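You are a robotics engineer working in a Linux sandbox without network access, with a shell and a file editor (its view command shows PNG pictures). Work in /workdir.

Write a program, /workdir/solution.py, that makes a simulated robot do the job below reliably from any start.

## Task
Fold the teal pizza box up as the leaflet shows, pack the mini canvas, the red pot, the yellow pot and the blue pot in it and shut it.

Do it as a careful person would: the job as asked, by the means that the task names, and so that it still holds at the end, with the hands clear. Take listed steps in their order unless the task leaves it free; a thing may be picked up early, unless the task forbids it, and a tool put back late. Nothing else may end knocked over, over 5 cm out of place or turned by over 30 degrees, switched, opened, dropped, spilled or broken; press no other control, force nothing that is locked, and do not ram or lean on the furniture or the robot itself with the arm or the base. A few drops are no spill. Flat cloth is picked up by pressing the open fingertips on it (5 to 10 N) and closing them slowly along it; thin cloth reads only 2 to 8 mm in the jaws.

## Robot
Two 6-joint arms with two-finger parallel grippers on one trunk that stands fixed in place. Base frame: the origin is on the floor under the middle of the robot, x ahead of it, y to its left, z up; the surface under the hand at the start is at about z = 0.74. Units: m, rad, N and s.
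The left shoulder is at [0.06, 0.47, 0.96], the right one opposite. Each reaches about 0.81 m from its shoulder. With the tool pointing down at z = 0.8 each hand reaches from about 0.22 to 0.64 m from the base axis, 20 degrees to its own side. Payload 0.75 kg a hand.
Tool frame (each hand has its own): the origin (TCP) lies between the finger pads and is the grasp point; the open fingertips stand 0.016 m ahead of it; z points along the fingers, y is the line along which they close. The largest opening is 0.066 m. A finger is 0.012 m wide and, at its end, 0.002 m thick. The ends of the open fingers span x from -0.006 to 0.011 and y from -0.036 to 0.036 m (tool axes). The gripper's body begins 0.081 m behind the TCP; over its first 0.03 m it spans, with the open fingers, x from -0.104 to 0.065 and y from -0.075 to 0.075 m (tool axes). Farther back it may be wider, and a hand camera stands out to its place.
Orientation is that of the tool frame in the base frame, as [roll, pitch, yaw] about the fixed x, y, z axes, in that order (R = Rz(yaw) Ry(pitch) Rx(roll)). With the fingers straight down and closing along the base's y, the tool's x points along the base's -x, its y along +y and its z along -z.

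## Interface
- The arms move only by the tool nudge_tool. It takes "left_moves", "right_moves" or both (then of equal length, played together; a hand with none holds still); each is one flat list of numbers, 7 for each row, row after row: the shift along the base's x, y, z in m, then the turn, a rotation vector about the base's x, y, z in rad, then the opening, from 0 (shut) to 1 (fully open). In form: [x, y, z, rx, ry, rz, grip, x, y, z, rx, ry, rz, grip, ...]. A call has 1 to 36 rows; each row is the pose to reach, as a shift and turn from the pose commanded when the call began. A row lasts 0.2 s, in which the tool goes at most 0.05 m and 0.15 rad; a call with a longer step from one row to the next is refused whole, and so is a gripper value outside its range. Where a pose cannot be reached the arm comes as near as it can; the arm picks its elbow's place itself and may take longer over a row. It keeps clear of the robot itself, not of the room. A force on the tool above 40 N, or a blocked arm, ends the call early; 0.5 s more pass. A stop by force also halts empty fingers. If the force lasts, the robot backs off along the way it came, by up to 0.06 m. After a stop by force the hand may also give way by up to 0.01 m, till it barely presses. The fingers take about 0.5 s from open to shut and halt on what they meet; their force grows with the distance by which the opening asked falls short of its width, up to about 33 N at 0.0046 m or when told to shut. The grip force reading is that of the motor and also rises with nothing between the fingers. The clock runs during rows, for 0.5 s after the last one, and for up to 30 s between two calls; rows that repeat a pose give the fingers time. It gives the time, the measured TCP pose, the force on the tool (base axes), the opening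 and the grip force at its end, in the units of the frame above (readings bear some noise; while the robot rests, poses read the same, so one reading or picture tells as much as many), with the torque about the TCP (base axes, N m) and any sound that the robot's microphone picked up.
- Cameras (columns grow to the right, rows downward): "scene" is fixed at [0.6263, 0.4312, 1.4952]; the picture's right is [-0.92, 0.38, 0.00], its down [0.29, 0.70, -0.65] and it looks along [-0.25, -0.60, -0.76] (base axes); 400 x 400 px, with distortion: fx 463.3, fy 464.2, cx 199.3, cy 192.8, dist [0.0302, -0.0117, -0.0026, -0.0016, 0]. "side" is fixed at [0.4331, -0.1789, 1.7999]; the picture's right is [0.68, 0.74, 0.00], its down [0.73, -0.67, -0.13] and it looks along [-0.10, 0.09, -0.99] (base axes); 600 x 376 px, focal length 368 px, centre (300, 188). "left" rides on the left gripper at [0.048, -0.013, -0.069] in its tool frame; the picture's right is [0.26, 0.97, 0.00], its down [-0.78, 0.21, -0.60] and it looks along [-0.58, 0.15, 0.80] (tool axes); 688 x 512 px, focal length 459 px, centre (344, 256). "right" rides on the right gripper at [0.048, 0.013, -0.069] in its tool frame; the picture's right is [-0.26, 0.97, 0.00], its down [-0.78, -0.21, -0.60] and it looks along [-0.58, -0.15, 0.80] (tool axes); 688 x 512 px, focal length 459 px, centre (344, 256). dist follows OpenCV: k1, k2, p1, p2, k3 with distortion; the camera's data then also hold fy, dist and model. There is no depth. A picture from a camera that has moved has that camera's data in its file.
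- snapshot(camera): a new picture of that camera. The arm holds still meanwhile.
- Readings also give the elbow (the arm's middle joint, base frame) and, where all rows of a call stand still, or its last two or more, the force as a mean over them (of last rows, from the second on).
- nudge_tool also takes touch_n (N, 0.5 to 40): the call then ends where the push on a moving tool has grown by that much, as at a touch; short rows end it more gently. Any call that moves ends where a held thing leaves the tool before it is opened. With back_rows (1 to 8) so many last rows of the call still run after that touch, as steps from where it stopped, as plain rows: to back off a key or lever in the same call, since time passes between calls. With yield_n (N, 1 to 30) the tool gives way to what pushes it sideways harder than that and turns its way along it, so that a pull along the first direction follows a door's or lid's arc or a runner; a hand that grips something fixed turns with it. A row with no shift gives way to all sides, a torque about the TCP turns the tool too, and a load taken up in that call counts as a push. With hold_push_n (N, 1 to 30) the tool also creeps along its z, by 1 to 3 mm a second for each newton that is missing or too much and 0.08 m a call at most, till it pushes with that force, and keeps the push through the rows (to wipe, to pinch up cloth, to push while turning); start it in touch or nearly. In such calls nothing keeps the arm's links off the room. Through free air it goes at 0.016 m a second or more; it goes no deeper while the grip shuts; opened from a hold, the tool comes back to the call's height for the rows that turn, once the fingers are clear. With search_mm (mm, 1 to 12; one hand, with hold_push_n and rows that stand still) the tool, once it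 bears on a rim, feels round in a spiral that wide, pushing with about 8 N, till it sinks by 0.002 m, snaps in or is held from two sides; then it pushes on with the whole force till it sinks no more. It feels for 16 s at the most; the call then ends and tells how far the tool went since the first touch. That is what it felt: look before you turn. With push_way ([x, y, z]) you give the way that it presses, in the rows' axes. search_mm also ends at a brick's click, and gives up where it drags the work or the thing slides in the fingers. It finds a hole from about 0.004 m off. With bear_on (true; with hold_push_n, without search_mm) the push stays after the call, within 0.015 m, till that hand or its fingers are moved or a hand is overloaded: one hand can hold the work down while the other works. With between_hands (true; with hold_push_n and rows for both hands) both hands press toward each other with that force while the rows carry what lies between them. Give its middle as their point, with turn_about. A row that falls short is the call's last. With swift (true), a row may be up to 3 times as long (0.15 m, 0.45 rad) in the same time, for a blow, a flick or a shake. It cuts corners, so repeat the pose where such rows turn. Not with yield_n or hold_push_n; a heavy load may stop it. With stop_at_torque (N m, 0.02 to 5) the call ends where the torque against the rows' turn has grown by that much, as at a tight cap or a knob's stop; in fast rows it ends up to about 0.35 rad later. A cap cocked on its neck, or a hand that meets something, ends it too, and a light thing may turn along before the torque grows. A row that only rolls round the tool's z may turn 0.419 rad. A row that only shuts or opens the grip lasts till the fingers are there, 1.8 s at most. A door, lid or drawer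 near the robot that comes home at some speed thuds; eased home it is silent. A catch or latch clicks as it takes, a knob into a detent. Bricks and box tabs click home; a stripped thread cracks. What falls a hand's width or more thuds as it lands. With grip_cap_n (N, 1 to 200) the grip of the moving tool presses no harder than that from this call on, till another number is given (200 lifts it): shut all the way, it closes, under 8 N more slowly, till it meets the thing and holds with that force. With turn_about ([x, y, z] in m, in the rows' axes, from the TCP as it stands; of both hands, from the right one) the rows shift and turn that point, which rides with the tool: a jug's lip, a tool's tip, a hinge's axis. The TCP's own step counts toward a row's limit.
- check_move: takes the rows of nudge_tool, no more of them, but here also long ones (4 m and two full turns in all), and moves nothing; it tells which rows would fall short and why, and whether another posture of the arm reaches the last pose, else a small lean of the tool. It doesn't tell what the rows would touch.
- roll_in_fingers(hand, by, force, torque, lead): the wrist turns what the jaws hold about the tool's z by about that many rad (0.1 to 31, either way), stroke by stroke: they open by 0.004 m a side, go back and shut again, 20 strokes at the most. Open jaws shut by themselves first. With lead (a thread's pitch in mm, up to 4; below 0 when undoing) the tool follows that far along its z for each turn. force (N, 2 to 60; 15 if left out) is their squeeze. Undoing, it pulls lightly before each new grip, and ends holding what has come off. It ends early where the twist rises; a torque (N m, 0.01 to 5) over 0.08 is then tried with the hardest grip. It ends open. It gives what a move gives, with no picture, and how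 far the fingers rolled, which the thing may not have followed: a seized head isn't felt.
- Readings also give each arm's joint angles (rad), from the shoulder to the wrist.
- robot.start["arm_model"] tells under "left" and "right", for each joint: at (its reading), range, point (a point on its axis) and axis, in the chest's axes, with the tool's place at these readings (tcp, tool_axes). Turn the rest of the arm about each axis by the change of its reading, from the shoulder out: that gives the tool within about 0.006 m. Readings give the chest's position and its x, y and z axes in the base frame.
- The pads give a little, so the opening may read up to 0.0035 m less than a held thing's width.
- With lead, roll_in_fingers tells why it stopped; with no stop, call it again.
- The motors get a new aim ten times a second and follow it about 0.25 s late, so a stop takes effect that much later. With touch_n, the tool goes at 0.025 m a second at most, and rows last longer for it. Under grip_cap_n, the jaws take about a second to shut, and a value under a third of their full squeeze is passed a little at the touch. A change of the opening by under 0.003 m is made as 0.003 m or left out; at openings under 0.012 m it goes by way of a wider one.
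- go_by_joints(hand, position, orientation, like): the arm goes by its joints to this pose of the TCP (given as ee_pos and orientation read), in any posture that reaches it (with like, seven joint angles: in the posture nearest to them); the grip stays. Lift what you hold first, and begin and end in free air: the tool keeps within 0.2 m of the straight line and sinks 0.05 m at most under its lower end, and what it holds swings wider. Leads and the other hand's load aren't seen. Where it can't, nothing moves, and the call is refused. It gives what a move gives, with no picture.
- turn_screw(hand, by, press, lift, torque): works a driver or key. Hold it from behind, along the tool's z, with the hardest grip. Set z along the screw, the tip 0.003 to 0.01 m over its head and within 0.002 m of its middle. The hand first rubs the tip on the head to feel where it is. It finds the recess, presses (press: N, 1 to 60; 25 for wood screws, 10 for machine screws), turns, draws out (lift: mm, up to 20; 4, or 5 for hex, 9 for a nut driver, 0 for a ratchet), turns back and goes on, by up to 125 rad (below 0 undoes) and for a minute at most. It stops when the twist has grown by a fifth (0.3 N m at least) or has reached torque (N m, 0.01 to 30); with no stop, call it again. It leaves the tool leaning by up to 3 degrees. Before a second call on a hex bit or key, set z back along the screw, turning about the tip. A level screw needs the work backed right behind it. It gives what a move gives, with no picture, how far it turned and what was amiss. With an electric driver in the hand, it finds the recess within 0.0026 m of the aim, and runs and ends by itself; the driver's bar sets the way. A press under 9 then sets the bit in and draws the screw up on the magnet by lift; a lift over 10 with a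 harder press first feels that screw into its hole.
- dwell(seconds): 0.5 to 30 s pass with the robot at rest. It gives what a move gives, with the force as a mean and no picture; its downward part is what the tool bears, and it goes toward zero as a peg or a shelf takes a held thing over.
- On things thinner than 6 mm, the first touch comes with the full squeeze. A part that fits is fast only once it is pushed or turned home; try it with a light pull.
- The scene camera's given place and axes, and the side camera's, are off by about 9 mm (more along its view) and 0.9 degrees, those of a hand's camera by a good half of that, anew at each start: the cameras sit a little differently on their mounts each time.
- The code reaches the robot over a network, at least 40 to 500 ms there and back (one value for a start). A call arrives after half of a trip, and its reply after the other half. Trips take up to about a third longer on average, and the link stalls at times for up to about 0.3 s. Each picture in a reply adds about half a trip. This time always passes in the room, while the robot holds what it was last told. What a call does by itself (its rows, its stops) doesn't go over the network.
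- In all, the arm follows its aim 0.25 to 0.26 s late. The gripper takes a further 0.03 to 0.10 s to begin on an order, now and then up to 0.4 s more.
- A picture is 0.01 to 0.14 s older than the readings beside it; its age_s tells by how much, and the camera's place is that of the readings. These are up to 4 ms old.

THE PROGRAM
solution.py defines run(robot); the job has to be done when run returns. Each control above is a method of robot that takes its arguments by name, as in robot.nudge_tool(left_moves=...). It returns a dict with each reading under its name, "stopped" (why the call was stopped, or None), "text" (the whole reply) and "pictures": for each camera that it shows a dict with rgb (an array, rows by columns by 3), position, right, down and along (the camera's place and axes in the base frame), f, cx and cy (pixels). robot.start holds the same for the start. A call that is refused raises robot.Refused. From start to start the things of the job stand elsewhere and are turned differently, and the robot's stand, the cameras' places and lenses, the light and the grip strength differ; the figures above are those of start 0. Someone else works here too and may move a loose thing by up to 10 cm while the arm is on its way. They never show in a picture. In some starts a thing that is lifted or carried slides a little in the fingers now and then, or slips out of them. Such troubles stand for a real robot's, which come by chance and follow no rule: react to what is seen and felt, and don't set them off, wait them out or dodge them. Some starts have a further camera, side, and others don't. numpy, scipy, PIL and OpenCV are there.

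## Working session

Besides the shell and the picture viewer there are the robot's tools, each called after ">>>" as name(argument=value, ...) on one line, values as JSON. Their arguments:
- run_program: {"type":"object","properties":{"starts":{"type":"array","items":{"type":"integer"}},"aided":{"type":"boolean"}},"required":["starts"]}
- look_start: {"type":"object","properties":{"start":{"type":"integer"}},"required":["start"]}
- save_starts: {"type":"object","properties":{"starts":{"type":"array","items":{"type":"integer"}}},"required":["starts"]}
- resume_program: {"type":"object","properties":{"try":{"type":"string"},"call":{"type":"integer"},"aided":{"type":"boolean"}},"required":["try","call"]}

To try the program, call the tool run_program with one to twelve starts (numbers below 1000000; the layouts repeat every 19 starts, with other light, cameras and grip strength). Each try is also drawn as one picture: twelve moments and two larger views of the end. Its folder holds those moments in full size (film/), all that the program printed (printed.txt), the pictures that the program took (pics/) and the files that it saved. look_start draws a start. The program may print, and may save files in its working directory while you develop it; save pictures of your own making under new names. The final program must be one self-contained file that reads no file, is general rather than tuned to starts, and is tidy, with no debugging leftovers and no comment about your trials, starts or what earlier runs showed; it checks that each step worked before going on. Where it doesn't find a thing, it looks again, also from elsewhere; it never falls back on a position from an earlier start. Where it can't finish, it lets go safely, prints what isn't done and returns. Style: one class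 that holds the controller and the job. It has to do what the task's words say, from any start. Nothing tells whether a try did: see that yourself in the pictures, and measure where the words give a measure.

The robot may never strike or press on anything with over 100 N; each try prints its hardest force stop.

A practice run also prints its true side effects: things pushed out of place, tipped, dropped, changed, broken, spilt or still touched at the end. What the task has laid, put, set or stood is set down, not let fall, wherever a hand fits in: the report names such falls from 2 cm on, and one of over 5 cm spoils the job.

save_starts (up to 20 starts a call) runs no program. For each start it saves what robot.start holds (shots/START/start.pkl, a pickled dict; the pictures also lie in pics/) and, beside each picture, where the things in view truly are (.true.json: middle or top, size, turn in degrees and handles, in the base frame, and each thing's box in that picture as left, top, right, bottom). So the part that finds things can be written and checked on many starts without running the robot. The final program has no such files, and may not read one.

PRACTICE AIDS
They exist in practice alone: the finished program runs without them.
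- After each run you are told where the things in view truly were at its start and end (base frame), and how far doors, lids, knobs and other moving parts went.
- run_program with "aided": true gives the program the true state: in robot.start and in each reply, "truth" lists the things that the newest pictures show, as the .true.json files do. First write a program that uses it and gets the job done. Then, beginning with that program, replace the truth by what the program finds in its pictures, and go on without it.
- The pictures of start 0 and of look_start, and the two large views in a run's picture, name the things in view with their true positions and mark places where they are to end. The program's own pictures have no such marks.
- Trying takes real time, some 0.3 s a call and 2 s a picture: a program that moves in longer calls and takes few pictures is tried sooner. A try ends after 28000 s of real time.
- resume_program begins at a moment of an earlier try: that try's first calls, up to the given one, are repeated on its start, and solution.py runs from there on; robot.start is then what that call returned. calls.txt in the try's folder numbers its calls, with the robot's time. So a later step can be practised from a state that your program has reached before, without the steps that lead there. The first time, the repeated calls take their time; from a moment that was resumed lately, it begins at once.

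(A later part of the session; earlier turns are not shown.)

```bash
cd /workdir; ls; cat mk.sh; wc -l src/*.py dev*.py jd.py; cat src/a_head.py
```

```text
__pycache__
cal.py
cal17.py
chk.py
dev0.py
dev1.py
dev2.py
dev3.py
dev4.py
dev5.py
dev6.py
err.py
fing.py
fitfing.py
flatfit.py
fric.py
jd.py
job.py
mk.sh
mos.py
pics
reach.py
rep.py
runs
shots
solution.py
src
start0
sv.py
t.py
top.py
ut.py
v
cd /workdir; cat src/*.py > job.py
  416 src/a_head.py
  226 src/b_ctrl.py
  278 src/c_see.py
   38 src/d_look.py
   58 dev0.py
   96 dev1.py
   69 dev2.py
   60 dev3.py
   47 dev4.py
   46 dev5.py
   74 dev6.py
   48 jd.py
 1456 total
"""Fold a pizza box from its flat blank, pack a canvas and three pots in it and shut it.

Lengths are in mm, forces in N and angles in degrees; only the arms' joint angles are in rad.
Poses are 4 x 4 matrices. The box frame lies under the middle of the base panel, with y toward
the lid. The tip frame has the tool's axes and lies midway between the ends of the fingers.

One Kalman filter holds the errors of the arms and cameras, the pose of the box and the angles
of its creases. Every picture updates it by fitting the edges of a jointed model of the blank.
"""
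import re
from collections import namedtuple
from types import SimpleNamespace

import cv2
import numpy as np
from scipy.spatial.transform import Rotation

X, Y, Z = np.eye(3)
TABLE = 740.0


# ------------------------------------------------------------------------------- geometry

def shift(vector):
    """Translation by a vector, or by each of an array of vectors."""
    vector = np.asarray(vector, float)
    pose = np.tile(np.eye(4), vector.shape[:-1] + (1, 1))
    pose[..., :3, 3] = vector
    return pose


def spin(axis, angle=1.0):
    """Rotation about an axis by an angle, or by a rotation vector; takes arrays too."""
    vector = np.asarray(angle, float)[..., None] * axis
    pose = shift(np.zeros(vector.shape))
    turns = Rotation.from_rotvec(vector.reshape(-1, 3), degrees=True)
    pose[..., :3, :3] = turns.as_matrix().reshape(vector.shape + (3,))
    return pose


def rigid(six):
    """Pose from a shift and a rotation vector."""
    return shift(six[..., :3]) @ spin(six[..., 3:])


def about(point, axis, angle):
    """Rotation about a line through a point."""
    return shift(point) @ spin(axis, angle) @ shift(-np.asarray(point, float))


def carry(pose, points):
    """Points moved by a pose. An array of poses gives one set of points for each."""
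    moved = np.asarray(points, float) @ np.swapaxes(pose[..., :3, :3], -1, -2)
    return moved + (pose[:3, 3] if pose.ndim == 2 else pose[..., None, :3, 3])


def difference(start, end):
    """Shift and rotation vector that lead from one pose to another, in the outer axes."""
    turn = Rotation.from_matrix(end[:3, :3] @ start[:3, :3].T).as_rotvec(degrees=True)
    return end[:3, 3] - start[:3, 3], turn


def between(start, end, part):
    """The pose so far along the straight way from one pose to another."""
    offset, turn = difference(start, end)
    return shift(start[:3, 3] + offset * part) @ spin(turn, part) @ shift(-start[:3, 3]) @ start


def sin(angle):
    return np.sin(np.radians(angle))


def cos(angle):
    return np.cos(np.radians(angle))


def heading(angle):
    """Level unit vector that points this way."""
    return np.array([cos(angle), sin(angle), 0.0])


def bearing(vector):
    """The way a vector points, seen from above."""
    return np.degrees(np.arctan2(vector[1], vector[0]))


def wrap(angle):
    return (angle + 180) % 360 - 180


def length(vectors):
    return np.linalg.norm(vectors, axis=-1)


def inside(polygon, point, margin=0.0):
    """Whether a point, seen from above, lies so far inside a polygon."""
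    return cv2.pointPolygonTest(np.float32(polygon), (float(point[0]), float(point[1])), True) >= margin


def tool(look, lean=0.0, behind=0.0):
    """Fingers down, the camera looking along `look`, the wrist leaning toward `behind`."""
    return spin(np.cross(Z, heading(behind)), lean) @ spin(Z, look) @ spin(Y, 180)


# ------------------------------------------------------------------------------- the robot

SIDE = {'left': -1, 'right': 1}
OTHER = {'left': 'right', 'right': 'left'}
SHOULDER = {hand: np.array([60.0, -470.0 * side, 960.0]) for hand, side in SIDE.items()}
UPPER_ARM, ELBOW_BEND, FOREARM, WRIST_TO_TCP = 305.8, 0.1956, 300.1, 199.8
JOINT_LOW = np.array([-3.05, -1.81, 0.25, -3.05, 0.05, -3.05])
JOINT_HIGH = np.array([3.05, 1.22, 3.10, 3.05, 2.19, 3.05])
JOINT_STIFFNESS = np.array([43, 265, 227, 10, 37, 10]) * 1000.0
OPEN = 66.0
TIP = shift((4.0, 0.0, 14.7))
CAMERA_MOUNT = {
    hand: np.array([[-0.2556 * side, -0.7757, -0.5768, 48.0],
                    [0.9668, -0.2050 * side, -0.1527 * side, 12.6 * side],
                    [0.0, -0.5968, 0.8024, -70.0],
                    [0.0, 0.0, 0.0, 1.0]]) for hand, side in SIDE.items()}
# Outline of one finger as its camera sees it, in the tip frame, y counted outward from its pad.
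FINGER = np.array([(14.5, 19.5, -45), (4.8, 0.8, 0), (4.8, 0.3, 0), (-4.8, 0.3, 0), (-13.1, 0.3, -45)])

# Top and front of the beam that carries the arms and overhangs the table.
BEAM = [np.vstack([np.linspace((195, -600, 835), (195, 600, 835), 40),
                   np.linspace((x, 600, z), (x, -600, z), 40)]) for x, z in ((-200, 835), (195, 785))]
SIGHT = 28.0  # how far ahead of the fingers' line the camera sees past their ends
REST = {hand: np.array([310.0, -270.0 * side, 970.0]) for hand, side in SIDE.items()}
# Where the tips may hover: in front of the robot's beam and short of the back of the table.
AIRSPACE = [(260, 450), (540, 450), (540, -220), (350, -420), (260, -420)]

# A waypoint: pose of the tip frame, opening (None keeps it) and the wrench to exert there.
Aim = namedtuple('Aim', 'pose opening wrench', defaults=(None, np.zeros(6)))


def arm_frames(hand, joints):
    """The frames of the six joints and of the TCP; takes an array of postures too."""
    side, q = SIDE[hand], np.moveaxis(np.degrees(joints), -1, 0)
    bend = np.degrees(ELBOW_BEND)
    frames = [shift(SHOULDER[hand]) @ spin(Z, side * q[0])]
    for link in (spin(Y, q[1] + bend), shift(UPPER_ARM * Z) @ spin(Y, q[2] - bend),
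                 shift(FOREARM * Z) @ spin(Z, side * q[3]), spin(Y, q[4]), spin(Z, side * q[5]),
                 shift(WRIST_TO_TCP * Z)):
        frames.append(frames[-1] @ link)
    return frames


def arm_joints(hand, tcp):
    """The elbow-up posture for a pose of the TCP, or None if it lies too far away."""
    side = SIDE[hand]
    wrist = tcp[:3, 3] - WRIST_TO_TCP * tcp[:3, 2] - SHOULDER[hand]
    fold = (wrist @ wrist - UPPER_ARM ** 2 - FOREARM ** 2) / (2 * UPPER_ARM * FOREARM)
    if fold > 1:
        return None
    swing, elbow = np.arctan2(wrist[1], wrist[0]), np.arccos(fold)
    upper = (np.arctan2(length(wrist[:2]), wrist[2])
             - np.arctan2(FOREARM * np.sin(elbow), UPPER_ARM + FOREARM * fold))
    rest = (spin(Z, np.degrees(swing)) @ spin(Y, np.degrees(upper + elbow))).T @ tcp
    return np.array([side * swing, upper - ELBOW_BEND, elbow + ELBOW_BEND,
                     side * np.arctan2(rest[1, 2], rest[0, 2]), np.arccos(min(rest[2, 2], 1)),
                     side * np.arctan2(rest[2, 1], -rest[2, 0])])


def joint_lag(hand, joints, wrench=np.zeros(6)):
    """How far the joints trail their command under gravity and a wrench on the TCP,
    and how much further friction holds them back."""
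    frames = arm_frames(hand, joints)
    axes = np.array([frame[:3, k] for frame, k in zip(frames, (2, 1, 1, 2, 1, 2))])
    axes *= np.array([SIDE[hand], 1, 1, SIDE[hand], 1, SIDE[hand]])[:, None]
    origins = np.array([frame[:3, 3] for frame in frames[:6]])
    shoulder, elbow, wrist = origins[1:4]

    def torque(point, force):
        return (np.cross(point - origins, force) * axes).sum(1)

    weight = (torque(0.3 * shoulder + 0.7 * elbow, -7.8 * Z) * (np.arange(6) <= 1)
              + torque((elbow + wrist) / 2, -6.9 * Z) * (np.arange(6) <= 2)
              + torque(wrist + 80 * frames[5][:3, 2], -7.8 * Z)) / 1000
    sag = (np.array([0, 3.9, 0, 0, 0.5, 0]) + np.array([0, 2.3, 2.9, 14, 17, 0]) * weight) / 1000
    give = (torque(frames[6][:3, 3], wrench[:3]) + axes @ wrench[3:]) / JOINT_STIFFNESS
    friction = np.array([5, 3.5 + 1.1 * abs(weight[1]), 7.5, 2.5, 2.3, 4.6]) / 1000
    return give - sag, friction


def finger_outline(opening, side):
    """Corners of one finger's outline in the tip frame."""
    return (FINGER + Y * opening / 2) * (1, side, 1)


# ------------------------------------------------------------------------------- the blank

# A panel turns about the line through `hinge`, lifting the edge that lies `outward` of it.
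Panel = namedtuple('Panel', 'parent hinge outward outline')
HALF_CARD = 1.4
SIDE_HINGE, EAR_HINGE, END_HINGE, WALL, ROOF, WING_HINGE, LID = 86.5, 88.3, 91.5, 51.3, 6.9, 82.0, 173.1


def blank_panels():
    """The panels of the flat blank in the box frame, each after the one it hangs on."""
    def both(half):
        return half + [(-x, y) for x, y in reversed(half)]

    panels = {
        'base': Panel(None, None, None, both([(86.5, -91.5), (86.5, 91.5)])),
        'front wall': Panel('base', -91.5 * Y, -Y, both([(87.8, -142.5), (87.8, -91.5)])),
        'wall top': Panel('front wall', -142.5 * Y, -Y, both([(83.5, -149.4), (83.5, -142.5)])),
        'inner wall': Panel('wall top', -149.4 * Y, -Y, both(
            [(30, -199), (31, -201.7), (63, -201.7), (64, -199), (81, -199), (83.4, -149.4)])),
        'back wall': Panel('base', 91.5 * Y, Y, both([(86.5, 91.5), (86.5, 142.8)])),
        'lid': Panel('back wall', 142.8 * Y, Y, both([(82.3, 142.8), (82.3, 315.9)])),
        'flap': Panel('lid', 315.9 * Y, Y, both([(77.5, 315.9), (65.5, 358)]))}
    side = [(86.5, -88.3), (137.8, -88.3), (137.8, 88.3), (86.5, 88.3)]
    ear = [(89.5, 88.3), (136, 88.3), (136, 127.5), (126, 148), (89.5, 148)]
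    wing = [(82.3, 150.5), (90, 152), (100, 158.5), (108, 168), (125, 198.5), (125, 293), (82.3, 312)]
    for name, x in (('left', -1), ('right', 1)):
        panels[f'{name} side'] = Panel('base', SIDE_HINGE * x * X, x * X, np.multiply(side, (x, 1)))
        panels[f'{name} wing'] = Panel('lid', WING_HINGE * x * X, x * X, np.multiply(wing, (x, 1)))
        for end, y in (('front', -1), ('back', 1)):
            panels[f'{name} {end} ear'] = Panel(f'{name} side', EAR_HINGE * y * Y, y * Y,
                                                np.multiply(ear, (x, y)))
    return panels


PANELS = blank_panels()
SLOTS = [np.multiply([(29, -86.5), (65.7, -86.5), (65.7, -82), (29, -82)], (x, 1)) for x in (-1, 1)]
CHART_CORNER, CHART_SCALE = np.array([-150, -215]), 4


def blank_chart():
    """Raster of the flat blank that holds each panel's number, and -1 where there is no card."""
    chart = np.full((590 * CHART_SCALE, 300 * CHART_SCALE), -1, np.int16)
    shapes = [(k, panel.outline) for k, panel in enumerate(PANELS.values())]
    for number, outline in shapes + [(-1, slot) for slot in SLOTS]:
        cv2.fillPoly(chart, [np.int32(np.round((outline - CHART_CORNER) * CHART_SCALE))], number)
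    return chart


CHART = blank_chart()


def panel_at(points):
    """Number of the panel at points of the flat blank."""
    cells = np.clip((points[..., :2] - CHART_CORNER) * CHART_SCALE + 0.5, 0, np.flip(CHART.shape) - 1)
    return CHART[cells[..., 1].astype(int), cells[..., 0].astype(int)]


def blank_edges(spacing):
    """Points along all edges of the panels, with their outward normals and panel numbers."""
    rings = [(k, np.array(panel.outline, float), 1) for k, panel in enumerate(PANELS.values())]
    rows = []
    for number, ring, sense in rings + [(0, slot, -1) for slot in SLOTS]:
        sense *= np.sign(cv2.contourArea(np.float32(ring), oriented=True))
        for start, end in zip(ring, np.roll(ring, -1, 0)):
            count = round(length(end - start) / spacing)
            normal = sense * np.cross([*(end - start), 0], Z) / length(end - start)
            rows += [(*(start + (end - start) * (k + 0.5) / count), 0, *normal, number)
                     for k in range(count)]
    rows = np.array(rows)
    points, normals = rows[:, :3], rows[:, 3:6]
    return SimpleNamespace(points=points, normals=normals, panel=rows[:, 6].astype(int),
                           cut=panel_at(points + normals) < 0)


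def blank_dots(spacing):
    """An even grid of points on the flat blank, with their panel numbers."""
    x, y = np.mgrid[-135:136:spacing, -195:356:spacing].reshape(2, -1)
    points = np.c_[x, y, 0 * x].astype(float)
    points = points[panel_at(points) >= 0]
    return SimpleNamespace(points=points, panel=panel_at(points))


def blank_rings(spacing):
    """Each panel's outline with corners added, so that it can be drawn from close by."""
    rings = []
    for panel in PANELS.values():
        ring = np.c_[panel.outline, np.zeros(len(panel.outline))]
        rings.append(np.vstack([np.linspace(start, end, int(length(end - start) / spacing) + 1, False)
                                for start, end in zip(ring, np.roll(ring, -1, 0))]))
    return rings


EDGES, DOTS, RINGS = blank_edges(4), blank_dots(15), blank_rings(40)

# Layout of the filter's state. A hand has six joint offsets, a shift of its shoulder and the
# error of its camera's mount; a fixed camera has the error of its pose. JITTER is the part of
# the error that belongs to one picture alone. BOX holds x, y, z, two tilts and the turn.
ERRORS = {'left': slice(0, 15), 'right': slice(15, 30), 'scene': slice(30, 36), 'side': slice(36, 42)}
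JITTER, BOX = slice(42, 48), slice(48, 54)
CREASE = {name: 54 + k for k, name in enumerate(list(PANELS)[1:])}
STATE_SIZE = 54 + len(CREASE)


def box_pose(states):
    box = states[..., BOX]
    return shift(box[..., :3]) @ spin(Z, box[..., 5]) @ spin(X, box[..., 3]) @ spin(Y, box[..., 4])


def panel_poses(states):
    """For each panel, the pose that takes its middle plane from the flat blank into the room."""
    poses = {'base': box_pose(states) @ shift(HALF_CARD * Z)}
    for name, index in CREASE.items():
        panel = PANELS[name]
        poses[name] = poses[panel.parent] @ about(panel.hinge, np.cross(panel.outward, Z),
                                                  states[..., index])
    return np.stack(list(poses.values()), -3)


def on_panels(poses, panels, points):
    """Points of the flat blank, each moved with its panel."""
    chosen = poses[..., panels, :3, :]
    return (chosen[..., :3] @ points[..., None])[..., 0] + chosen[..., 3]


def first_face(poses, eye, points):
    """How far along the line of sight to each point (1 is at the point) card is first met."""
    inverse = np.linalg.inv(poses)
    start = carry(inverse, eye[None])
    way = carry(inverse, points) - start
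    far = (np.sign(start[..., 2]) * HALF_CARD - start[..., 2]) / (way[..., 2] + 1e-9)
    hit = (far > 0) & (panel_at(start + far[..., None] * way) == np.arange(len(poses))[:, None])
    return np.where(hit, far, np.inf).min(0)


# ------------------------------------------------------------------------------- pictures

def project(picture, points):
    """Pixels of points that are given in the camera's own axes."""
    depth = np.maximum(points[..., 2], 5.0)
    x, y = points[..., 0] / depth, points[..., 1] / depth
    if 'dist' in picture:
        k1, k2, p1, p2, k3 = picture['dist']
        r2 = np.minimum(x * x + y * y, 1.0)
        gain = 1 + r2 * (k1 + r2 * (k2 + r2 * k3))
        x, y = (x * gain + 2 * p1 * x * y + p2 * (r2 + 2 * x * x),
                y * gain + 2 * p2 * x * y + p1 * (r2 + 2 * y * y))
    return np.stack([picture['f'] * x + picture['cx'],
                     picture.get('fy', picture['f']) * y + picture['cy']], -1)


def sample(image, pixels):
    """Values of an image at an array of pixels; zero outside it."""
    flat = np.float32(np.clip(pixels, -9, 9999)).reshape(-1, 2)
    padded = np.resize(flat, (len(flat) // 1000 + 1, 1000, 2))
    values = cv2.remap(image, padded, None, cv2.INTER_LINEAR).reshape(-1, *image.shape[2:])
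    return values[:len(flat)].reshape(pixels.shape[:-1] + image.shape[2:])


def tealness(rgb):
    """About 0.4 on the card, 0 on grey things and below 0 on wood and on the cut edges."""
    red, green, blue = np.moveaxis(cv2.GaussianBlur(np.float32(rgb), (0, 0), 0.8), -1, 0)
    return (green - red - np.maximum(blue - 1.2 * green, 0)) / (green + red + 8)


# The things to pack, in their order: width across the grip, height, and a pot's colour
# (as the logarithm of red, green and blue against its white rim).
Thing = namedtuple('Thing', 'width height colour')
THINGS = {'mini canvas': Thing(52, 18, None), 'red pot': Thing(41, 20, (0, -1, -1)),
          'yellow pot': Thing(41, 20, (0, -0.2, -1)), 'blue pot': Thing(41, 20, (-1, -0.5, 0))}


def spot_pot(top, usable, colour):
    """Find a disc of this colour in a white ring, in a top view with 1 mm to the pixel."""
    light = np.log(cv2.GaussianBlur(top, (0, 0), 0.8) + 10)
    ways = [heading(angle)[:2] for angle in range(0, 360, 20)]
    ring, disc = (np.array([np.roll(light, np.int32(np.round(-radius * way)), (0, 1)) for way in ways])
                  for radius in (19, 15))
    tint = (disc - ring).mean(0)
    tint -= tint.mean(-1, keepdims=True)
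    wanted = np.subtract(colour, np.mean(colour))
    alike = tint @ wanted / (length(tint) * length(wanted) + 0.01)
    contrast = (ring - disc)[..., np.argmin(colour)]
    score = np.sort(contrast, 0)[2:7].mean(0) * (alike > 0.88) * usable
    peak = np.unravel_index(cv2.GaussianBlur(score, (0, 0), 1).argmax(), score.shape)
    return score[peak] / 0.18, np.array(peak), 0.0


def canvas_pattern(turn, scale):
    """The painting's purple and red tints in a top view: a sunset from orange to blue."""
    grid = np.moveaxis(np.mgrid[-50:51:scale, -50:51:scale], 0, -1)
    x, y = grid @ heading(turn)[:2], grid @ heading(turn + 90)[:2]
    knots = (-37, -22, -8, 5, 18, 37)
    tints = np.stack([np.interp(y, knots, (-0.35, -0.27, -0.03, 0.12, 0.26, 0.25)),
                      np.interp(y, knots, (0.19, 0.22, 0.33, 0.39, 0.22, -0.04))], -1)
    sun = np.interp(np.hypot(x, y - 6), (8, 11, 20), (1, 0.6, 0))[..., None]
    beyond = np.maximum(abs(x) - 25, abs(y) - 37)[..., None]
    rim = np.clip(0.5 + beyond / 2, 0, 1)
    tints = (tints * (1 - sun) + sun * (-0.24, 0.25)) * (1 - rim) + rim * (-0.15, 0.12)
    return np.float32(tints), np.float32(beyond[..., 0] < 6)


def spot_canvas(top, usable):
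    """Find the painting and its turn in a top view with 1 mm to the pixel."""
    red, green, blue = np.moveaxis(cv2.GaussianBlur(top, (0, 0), 1), -1, 0)
    tints = np.stack([(blue - green) / (blue + green + 8), (red - green) / (red + green + 8)], -1)
    tints = cv2.copyMakeBorder(tints, 50, 50, 50, 50, cv2.BORDER_REPLICATE)
    low, size, turns = np.zeros(2, int), usable.shape, np.arange(0, 360, 12)
    for scale in (2, 1):
        rows, columns = (slice(start, start + span + 100, scale) for start, span in zip(low, size))
        scores = []
        for turn in turns:
            pattern, mask = canvas_pattern(turn, scale)
            score = cv2.matchTemplate(tints[rows, columns], pattern, cv2.TM_CCOEFF_NORMED, mask=mask)
            here = usable[rows, columns][:score.shape[0], :score.shape[1]]
            scores.append(np.where(abs(score) <= 1, score, 0) * here)
        best, *cell = np.unravel_index(np.argmax(scores), np.shape(scores))
        peak, turn = low + np.array(cell) * scale, turns[best]
        low, size, turns = np.maximum(peak - 4, 0), (9, 9), turn + np.arange(-12, 13, 2)
    return np.max(scores) / 0.65, peak, turn


class Setback(Exception):
    """A move or a step did not go as planned; it may be tried again."""


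class Unfinished(Exception):
    """The job can't be carried on."""
```

```bash
cd /workdir; cat src/b_ctrl.py
```

```text
class PizzaBoxJob:
    """The controller of the two arms, their eyes and the job."""

    def __init__(self, robot):
        self.robot = robot
        self.reading = robot.start
        self.sounds = ''
        self.mean = np.zeros(STATE_SIZE)
        self.cov = np.zeros((STATE_SIZE, STATE_SIZE))
        for camera, place in ERRORS.items():
            arm = [0.03] * 6 + [3] * 3 + [5] * 3 + [0.5] * 3
            self.assume(place, 0, arm if camera in SIDE else [9, 9, 16, 0.9, 0.9, 0.9])
        self.frame = np.eye(4)
        self.arms = {hand: SimpleNamespace(opening=OPEN, busy=False, sighted=False, backdrop=-1.0)
                     for hand in SIDE}
        for hand in SIDE:
            self.lose_track(hand)
        self.places = {}

    # --------------------------------------------------------------------------- controller

    def call(self, control, **arguments):
        """Use one of the robot's controls and keep its readings and sounds."""
        try:
            reply = getattr(self.robot, control)(**arguments)
        except self.robot.Refused as refusal:
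            raise Setback(f'{control} was refused: {refusal}') from None
        if 'left_ee_pos' in reply:
            self.reading = reply
        self.sounds += ' '.join(re.findall(r'heard:.*', reply['text']))
        return reply

    def joints(self, hand):
        return np.delete(self.reading[f'{hand}_joint angles'], 2)

    def width(self, hand):
        return self.reading[f'{hand}_opening'] * 1000

    def squeeze(self, hand):
        return self.reading[f'{hand}_finger_force']

    def tcp(self, hand, joints, states):
        """Where the TCP truly is at these joint readings."""
        errors = states[..., ERRORS[hand]]
        return shift(errors[..., 6:9]) @ arm_frames(hand, joints + errors[..., :6])[-1]

    def tip(self, hand):
        """Where the tip frame is now."""
        return self.tcp(hand, self.joints(hand), self.mean) @ TIP

    def goal(self, hand):
        """Where the tip frame was last sent."""
        return self.tcp(hand, self.arms[hand].joints, self.mean) @ TIP

    def posture(self, hand, pose, margin=0.0):
        """The joint readings that bring the tip frame to a pose, or None."""
        errors = self.mean[ERRORS[hand]]
        joints = arm_joints(hand, shift(-errors[6:9]) @ pose @ np.linalg.inv(TIP))
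        if joints is None:
            return None
        joints = joints - errors[:6]
        inside = (joints > JOINT_LOW + margin).all() and (joints < JOINT_HIGH - margin).all()
        return joints if inside else None

    def reaches(self, hand, *poses):
        return all(self.posture(hand, pose, 0.04) is not None for pose in poses)

    def need_posture(self, hand, pose):
        joints = self.posture(hand, pose)
        if joints is None:
            raise Setback(f'the {hand} hand does not reach {pose[:3, 3].round()}')
        return joints

    def lose_track(self, hand):
        """Carry on from the readings: at the start and after a stop the command isn't known."""
        arm = self.arms[hand]
        arm.joints = self.joints(hand)
        arm.sent = arm_frames(hand, arm.joints + joint_lag(hand, arm.joints)[0])[-1]
        arm.sense, arm.bias, arm.wrench = np.zeros((3, 6))
        arm.adrift = True

    def anchor(self, hand):
        """In free air, set the command outright so that it is known again."""
        arm = self.arms[hand]
        tcp = arm_frames(hand, arm.joints + joint_lag(hand, arm.joints)[0])[-1]
        self.call('go_by_joints', hand=hand, position=(tcp[:3, 3] / 1000).tolist(),
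                  orientation=Rotation.from_matrix(tcp[:3, :3]).as_euler('xyz').tolist(),
                  like=np.insert(arm.joints, 2, 0).tolist())
        arm.sent, arm.adrift = tcp, False
        arm.sense, arm.bias = np.zeros((2, 6))

    def command(self, hand, joints, opening, wrench):
        """The row that takes the soft joints to these readings, against friction and load."""
        arm = self.arms[hand]
        travel = joints - arm.joints
        sense = np.clip(arm.sense + travel / 0.001, -1, 1)
        arm.bias = arm.bias * np.exp(-abs(travel) / 0.05) * (sense * arm.sense > 0)
        arm.joints, arm.sense, arm.opening, arm.wrench = joints, sense, opening, wrench
        lag, friction = joint_lag(hand, joints, wrench)
        return arm_frames(hand, joints + lag + friction * sense + arm.bias)[-1], opening

    def send(self, rows, loaded=False, **options):
        """Play rows of (TCP command, opening) for one or both hands."""
        count = len(next(iter(rows.values())))
        done = 0
        while done < count:
            batch, ends = self.batch({hand: rows[hand][done:] for hand in rows})
            moves = {}
            for hand, part in batch.items():
                steps = [(*difference(self.arms[hand].sent, pose), opening) for pose, opening in part]
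                moves[f'{hand}_moves'] = np.ravel(
                    [(*offset / 1000, *np.radians(turn), np.clip(opening / OPEN, 0, 1))
                     for offset, turn, opening in steps]).tolist()
            stopped = self.call('nudge_tool', **moves, **options)['stopped']
            if not stopped:
                for hand, part in batch.items():
                    self.arms[hand].sent = part[-1][0]
                done += ends[-1]
            elif 'held thing' in stopped and not loaded:
                for hand in rows:
                    now = self.joints(hand)
                    self.arms[hand].sent = arm_frames(hand, now + joint_lag(hand, now)[0])[-1]
                    self.arms[hand].adrift = True
                row = re.search(r'row (\d+)', stopped)
                done += max(ends[min(int(row.group(1)), len(ends)) - 1] - 1, 0) if row else 0
                loaded = (options.pop('repeats', 0) or 0) > 8
            else:
                for hand in rows:
                    self.lose_track(hand)
                raise Setback(stopped)

    def batch(self, rows):
        """As many of the rows as go in one call, long steps split; and how many each completes."""
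        batch, ends = {hand: [] for hand in rows}, []
        last = {hand: self.arms[hand].sent for hand in rows}
        for done, row in enumerate(zip(*rows.values())):
            steps = [difference(last[hand], pose) for hand, (pose, _) in zip(rows, row)]
            parts = int(max(max(length(offset) / 48, length(turn) / 8.4) for offset, turn in steps)) + 1
            for hand, (pose, opening) in zip(rows, row):
                batch[hand] += [(between(last[hand], pose, k / parts), opening) for k in range(1, parts + 1)]
                last[hand] = pose
            ends += [done] * (parts - 1) + [done + 1]
            if len(ends) >= 36:
                break
        return {hand: part[:36] for hand, part in batch.items()}, ends[:36]

    def move_both(self, ways, step=25, turn=6, wait=0, **options):
        """Take hands through their aims together, along straight lines, so far in each row."""
        tracks = {hand: [] for hand in ways}
        last = {hand: Aim(self.goal(hand), self.arms[hand].opening, self.arms[hand].wrench) for hand in ways}
        for aims in zip(*ways.values()):
            aims = {hand: aim if aim.opening is not None else aim._replace(opening=last[hand].opening)
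                    for hand, aim in zip(ways, aims)}
            count = 1
            for hand, aim in aims.items():
                offset, twist = difference(last[hand].pose, aim.pose)
                count = max(count, length(offset) / step, length(twist) / turn,
                            abs(aim.opening - last[hand].opening) / 23,
                            length(aim.wrench[:3] - last[hand].wrench[:3]) / 3)
            count = int(np.ceil(count - 1e-6))
            for hand, aim in aims.items():
                start = last[hand]
                for part in np.arange(1, count + 1) / count:
                    tracks[hand].append((self.need_posture(hand, between(start.pose, aim.pose, part)),
                                         start.opening + (aim.opening - start.opening) * part,
                                         start.wrench + (aim.wrench - start.wrench) * part))
            last = aims
        self.send({hand: [self.command(hand, *point) for point in track + track[-1:] * wait]
                   for hand, track in tracks.items()}, **options)

    def move(self, hand, *aims, **options):
        self.move_both({hand: aims}, **options)

    def glide(self, hand, aim, **options):
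        """Go to an aim through free air, turning each joint evenly."""
        arm = self.arms[hand]
        if arm.adrift and not options:
            self.anchor(hand)
        end = self.need_posture(hand, aim.pose)
        opening = arm.opening if aim.opening is None else aim.opening
        track = np.linspace(arm.joints, end, int(abs(end - arm.joints).max() / 0.1) + 2)[1:]
        self.send({hand: [self.command(hand, joints, opening, aim.wrench) for joints in track]}, **options)

    def settle(self, *hands):
        """Make up what the joints still lack to their goal."""
        rows = {}
        for hand in hands:
            arm = self.arms[hand]
            if length(difference(self.tip(hand), self.goal(hand))[0]) > 1.2:
                lack = arm.joints - self.joints(hand)
                far, behind = abs(lack) > 0.0015, lack * arm.sense > 0.9 * abs(lack)
                arm.bias = np.where(far, np.where(behind, arm.bias + lack, 0), arm.bias)
                arm.sense = np.where(far, np.sign(lack), arm.sense)
                rows[hand] = [self.command(hand, arm.joints, arm.opening, arm.wrench)]
        if rows:
            self.send(rows)

    def rise(self, hand, height, opening=None, **options):
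        """Ease off and go straight up, till the tips are at least so high over the table."""
        pose = self.goal(hand)
        self.move(hand, Aim(shift(4 * Z) @ pose, opening),
                  Aim(shift(max(TABLE + height - pose[2, 3], 4) * Z) @ pose), **options)

    def pause(self, seconds):
        self.call('dwell', seconds=seconds)

    def at(self, point, turn, opening=None, force=(0, 0, 0), torque=(0, 0, 0)):
        """An aim that is given in the working frame."""
        axes = self.frame[:3, :3]
        return Aim(self.frame @ shift(point) @ turn, opening, np.r_[axes @ force, axes @ torque])

    def finger_at(self, point, turn, toward, opening, grip=None, **load):
        """An aim that puts the end of one finger, the one lying that way, on a point."""
        offset = np.sign(turn[:3, 1] @ toward) * turn[:3, 1] * opening / 2
        return self.at(point - offset, turn, opening if grip is None else grip, **load)

    def leaning(self, hand, point, look, limit=50, margin=0):
        """The most upright pose in which the tips reach a point, or None."""
        behind = bearing(SHOULDER[hand] - point)
        for lean in np.arange(0, limit + 1, 5):
            turn = tool(look, lean, behind)
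            if self.reaches(hand, shift(point - margin * heading(behind)) @ turn):
                return shift(point) @ turn
        return None
```

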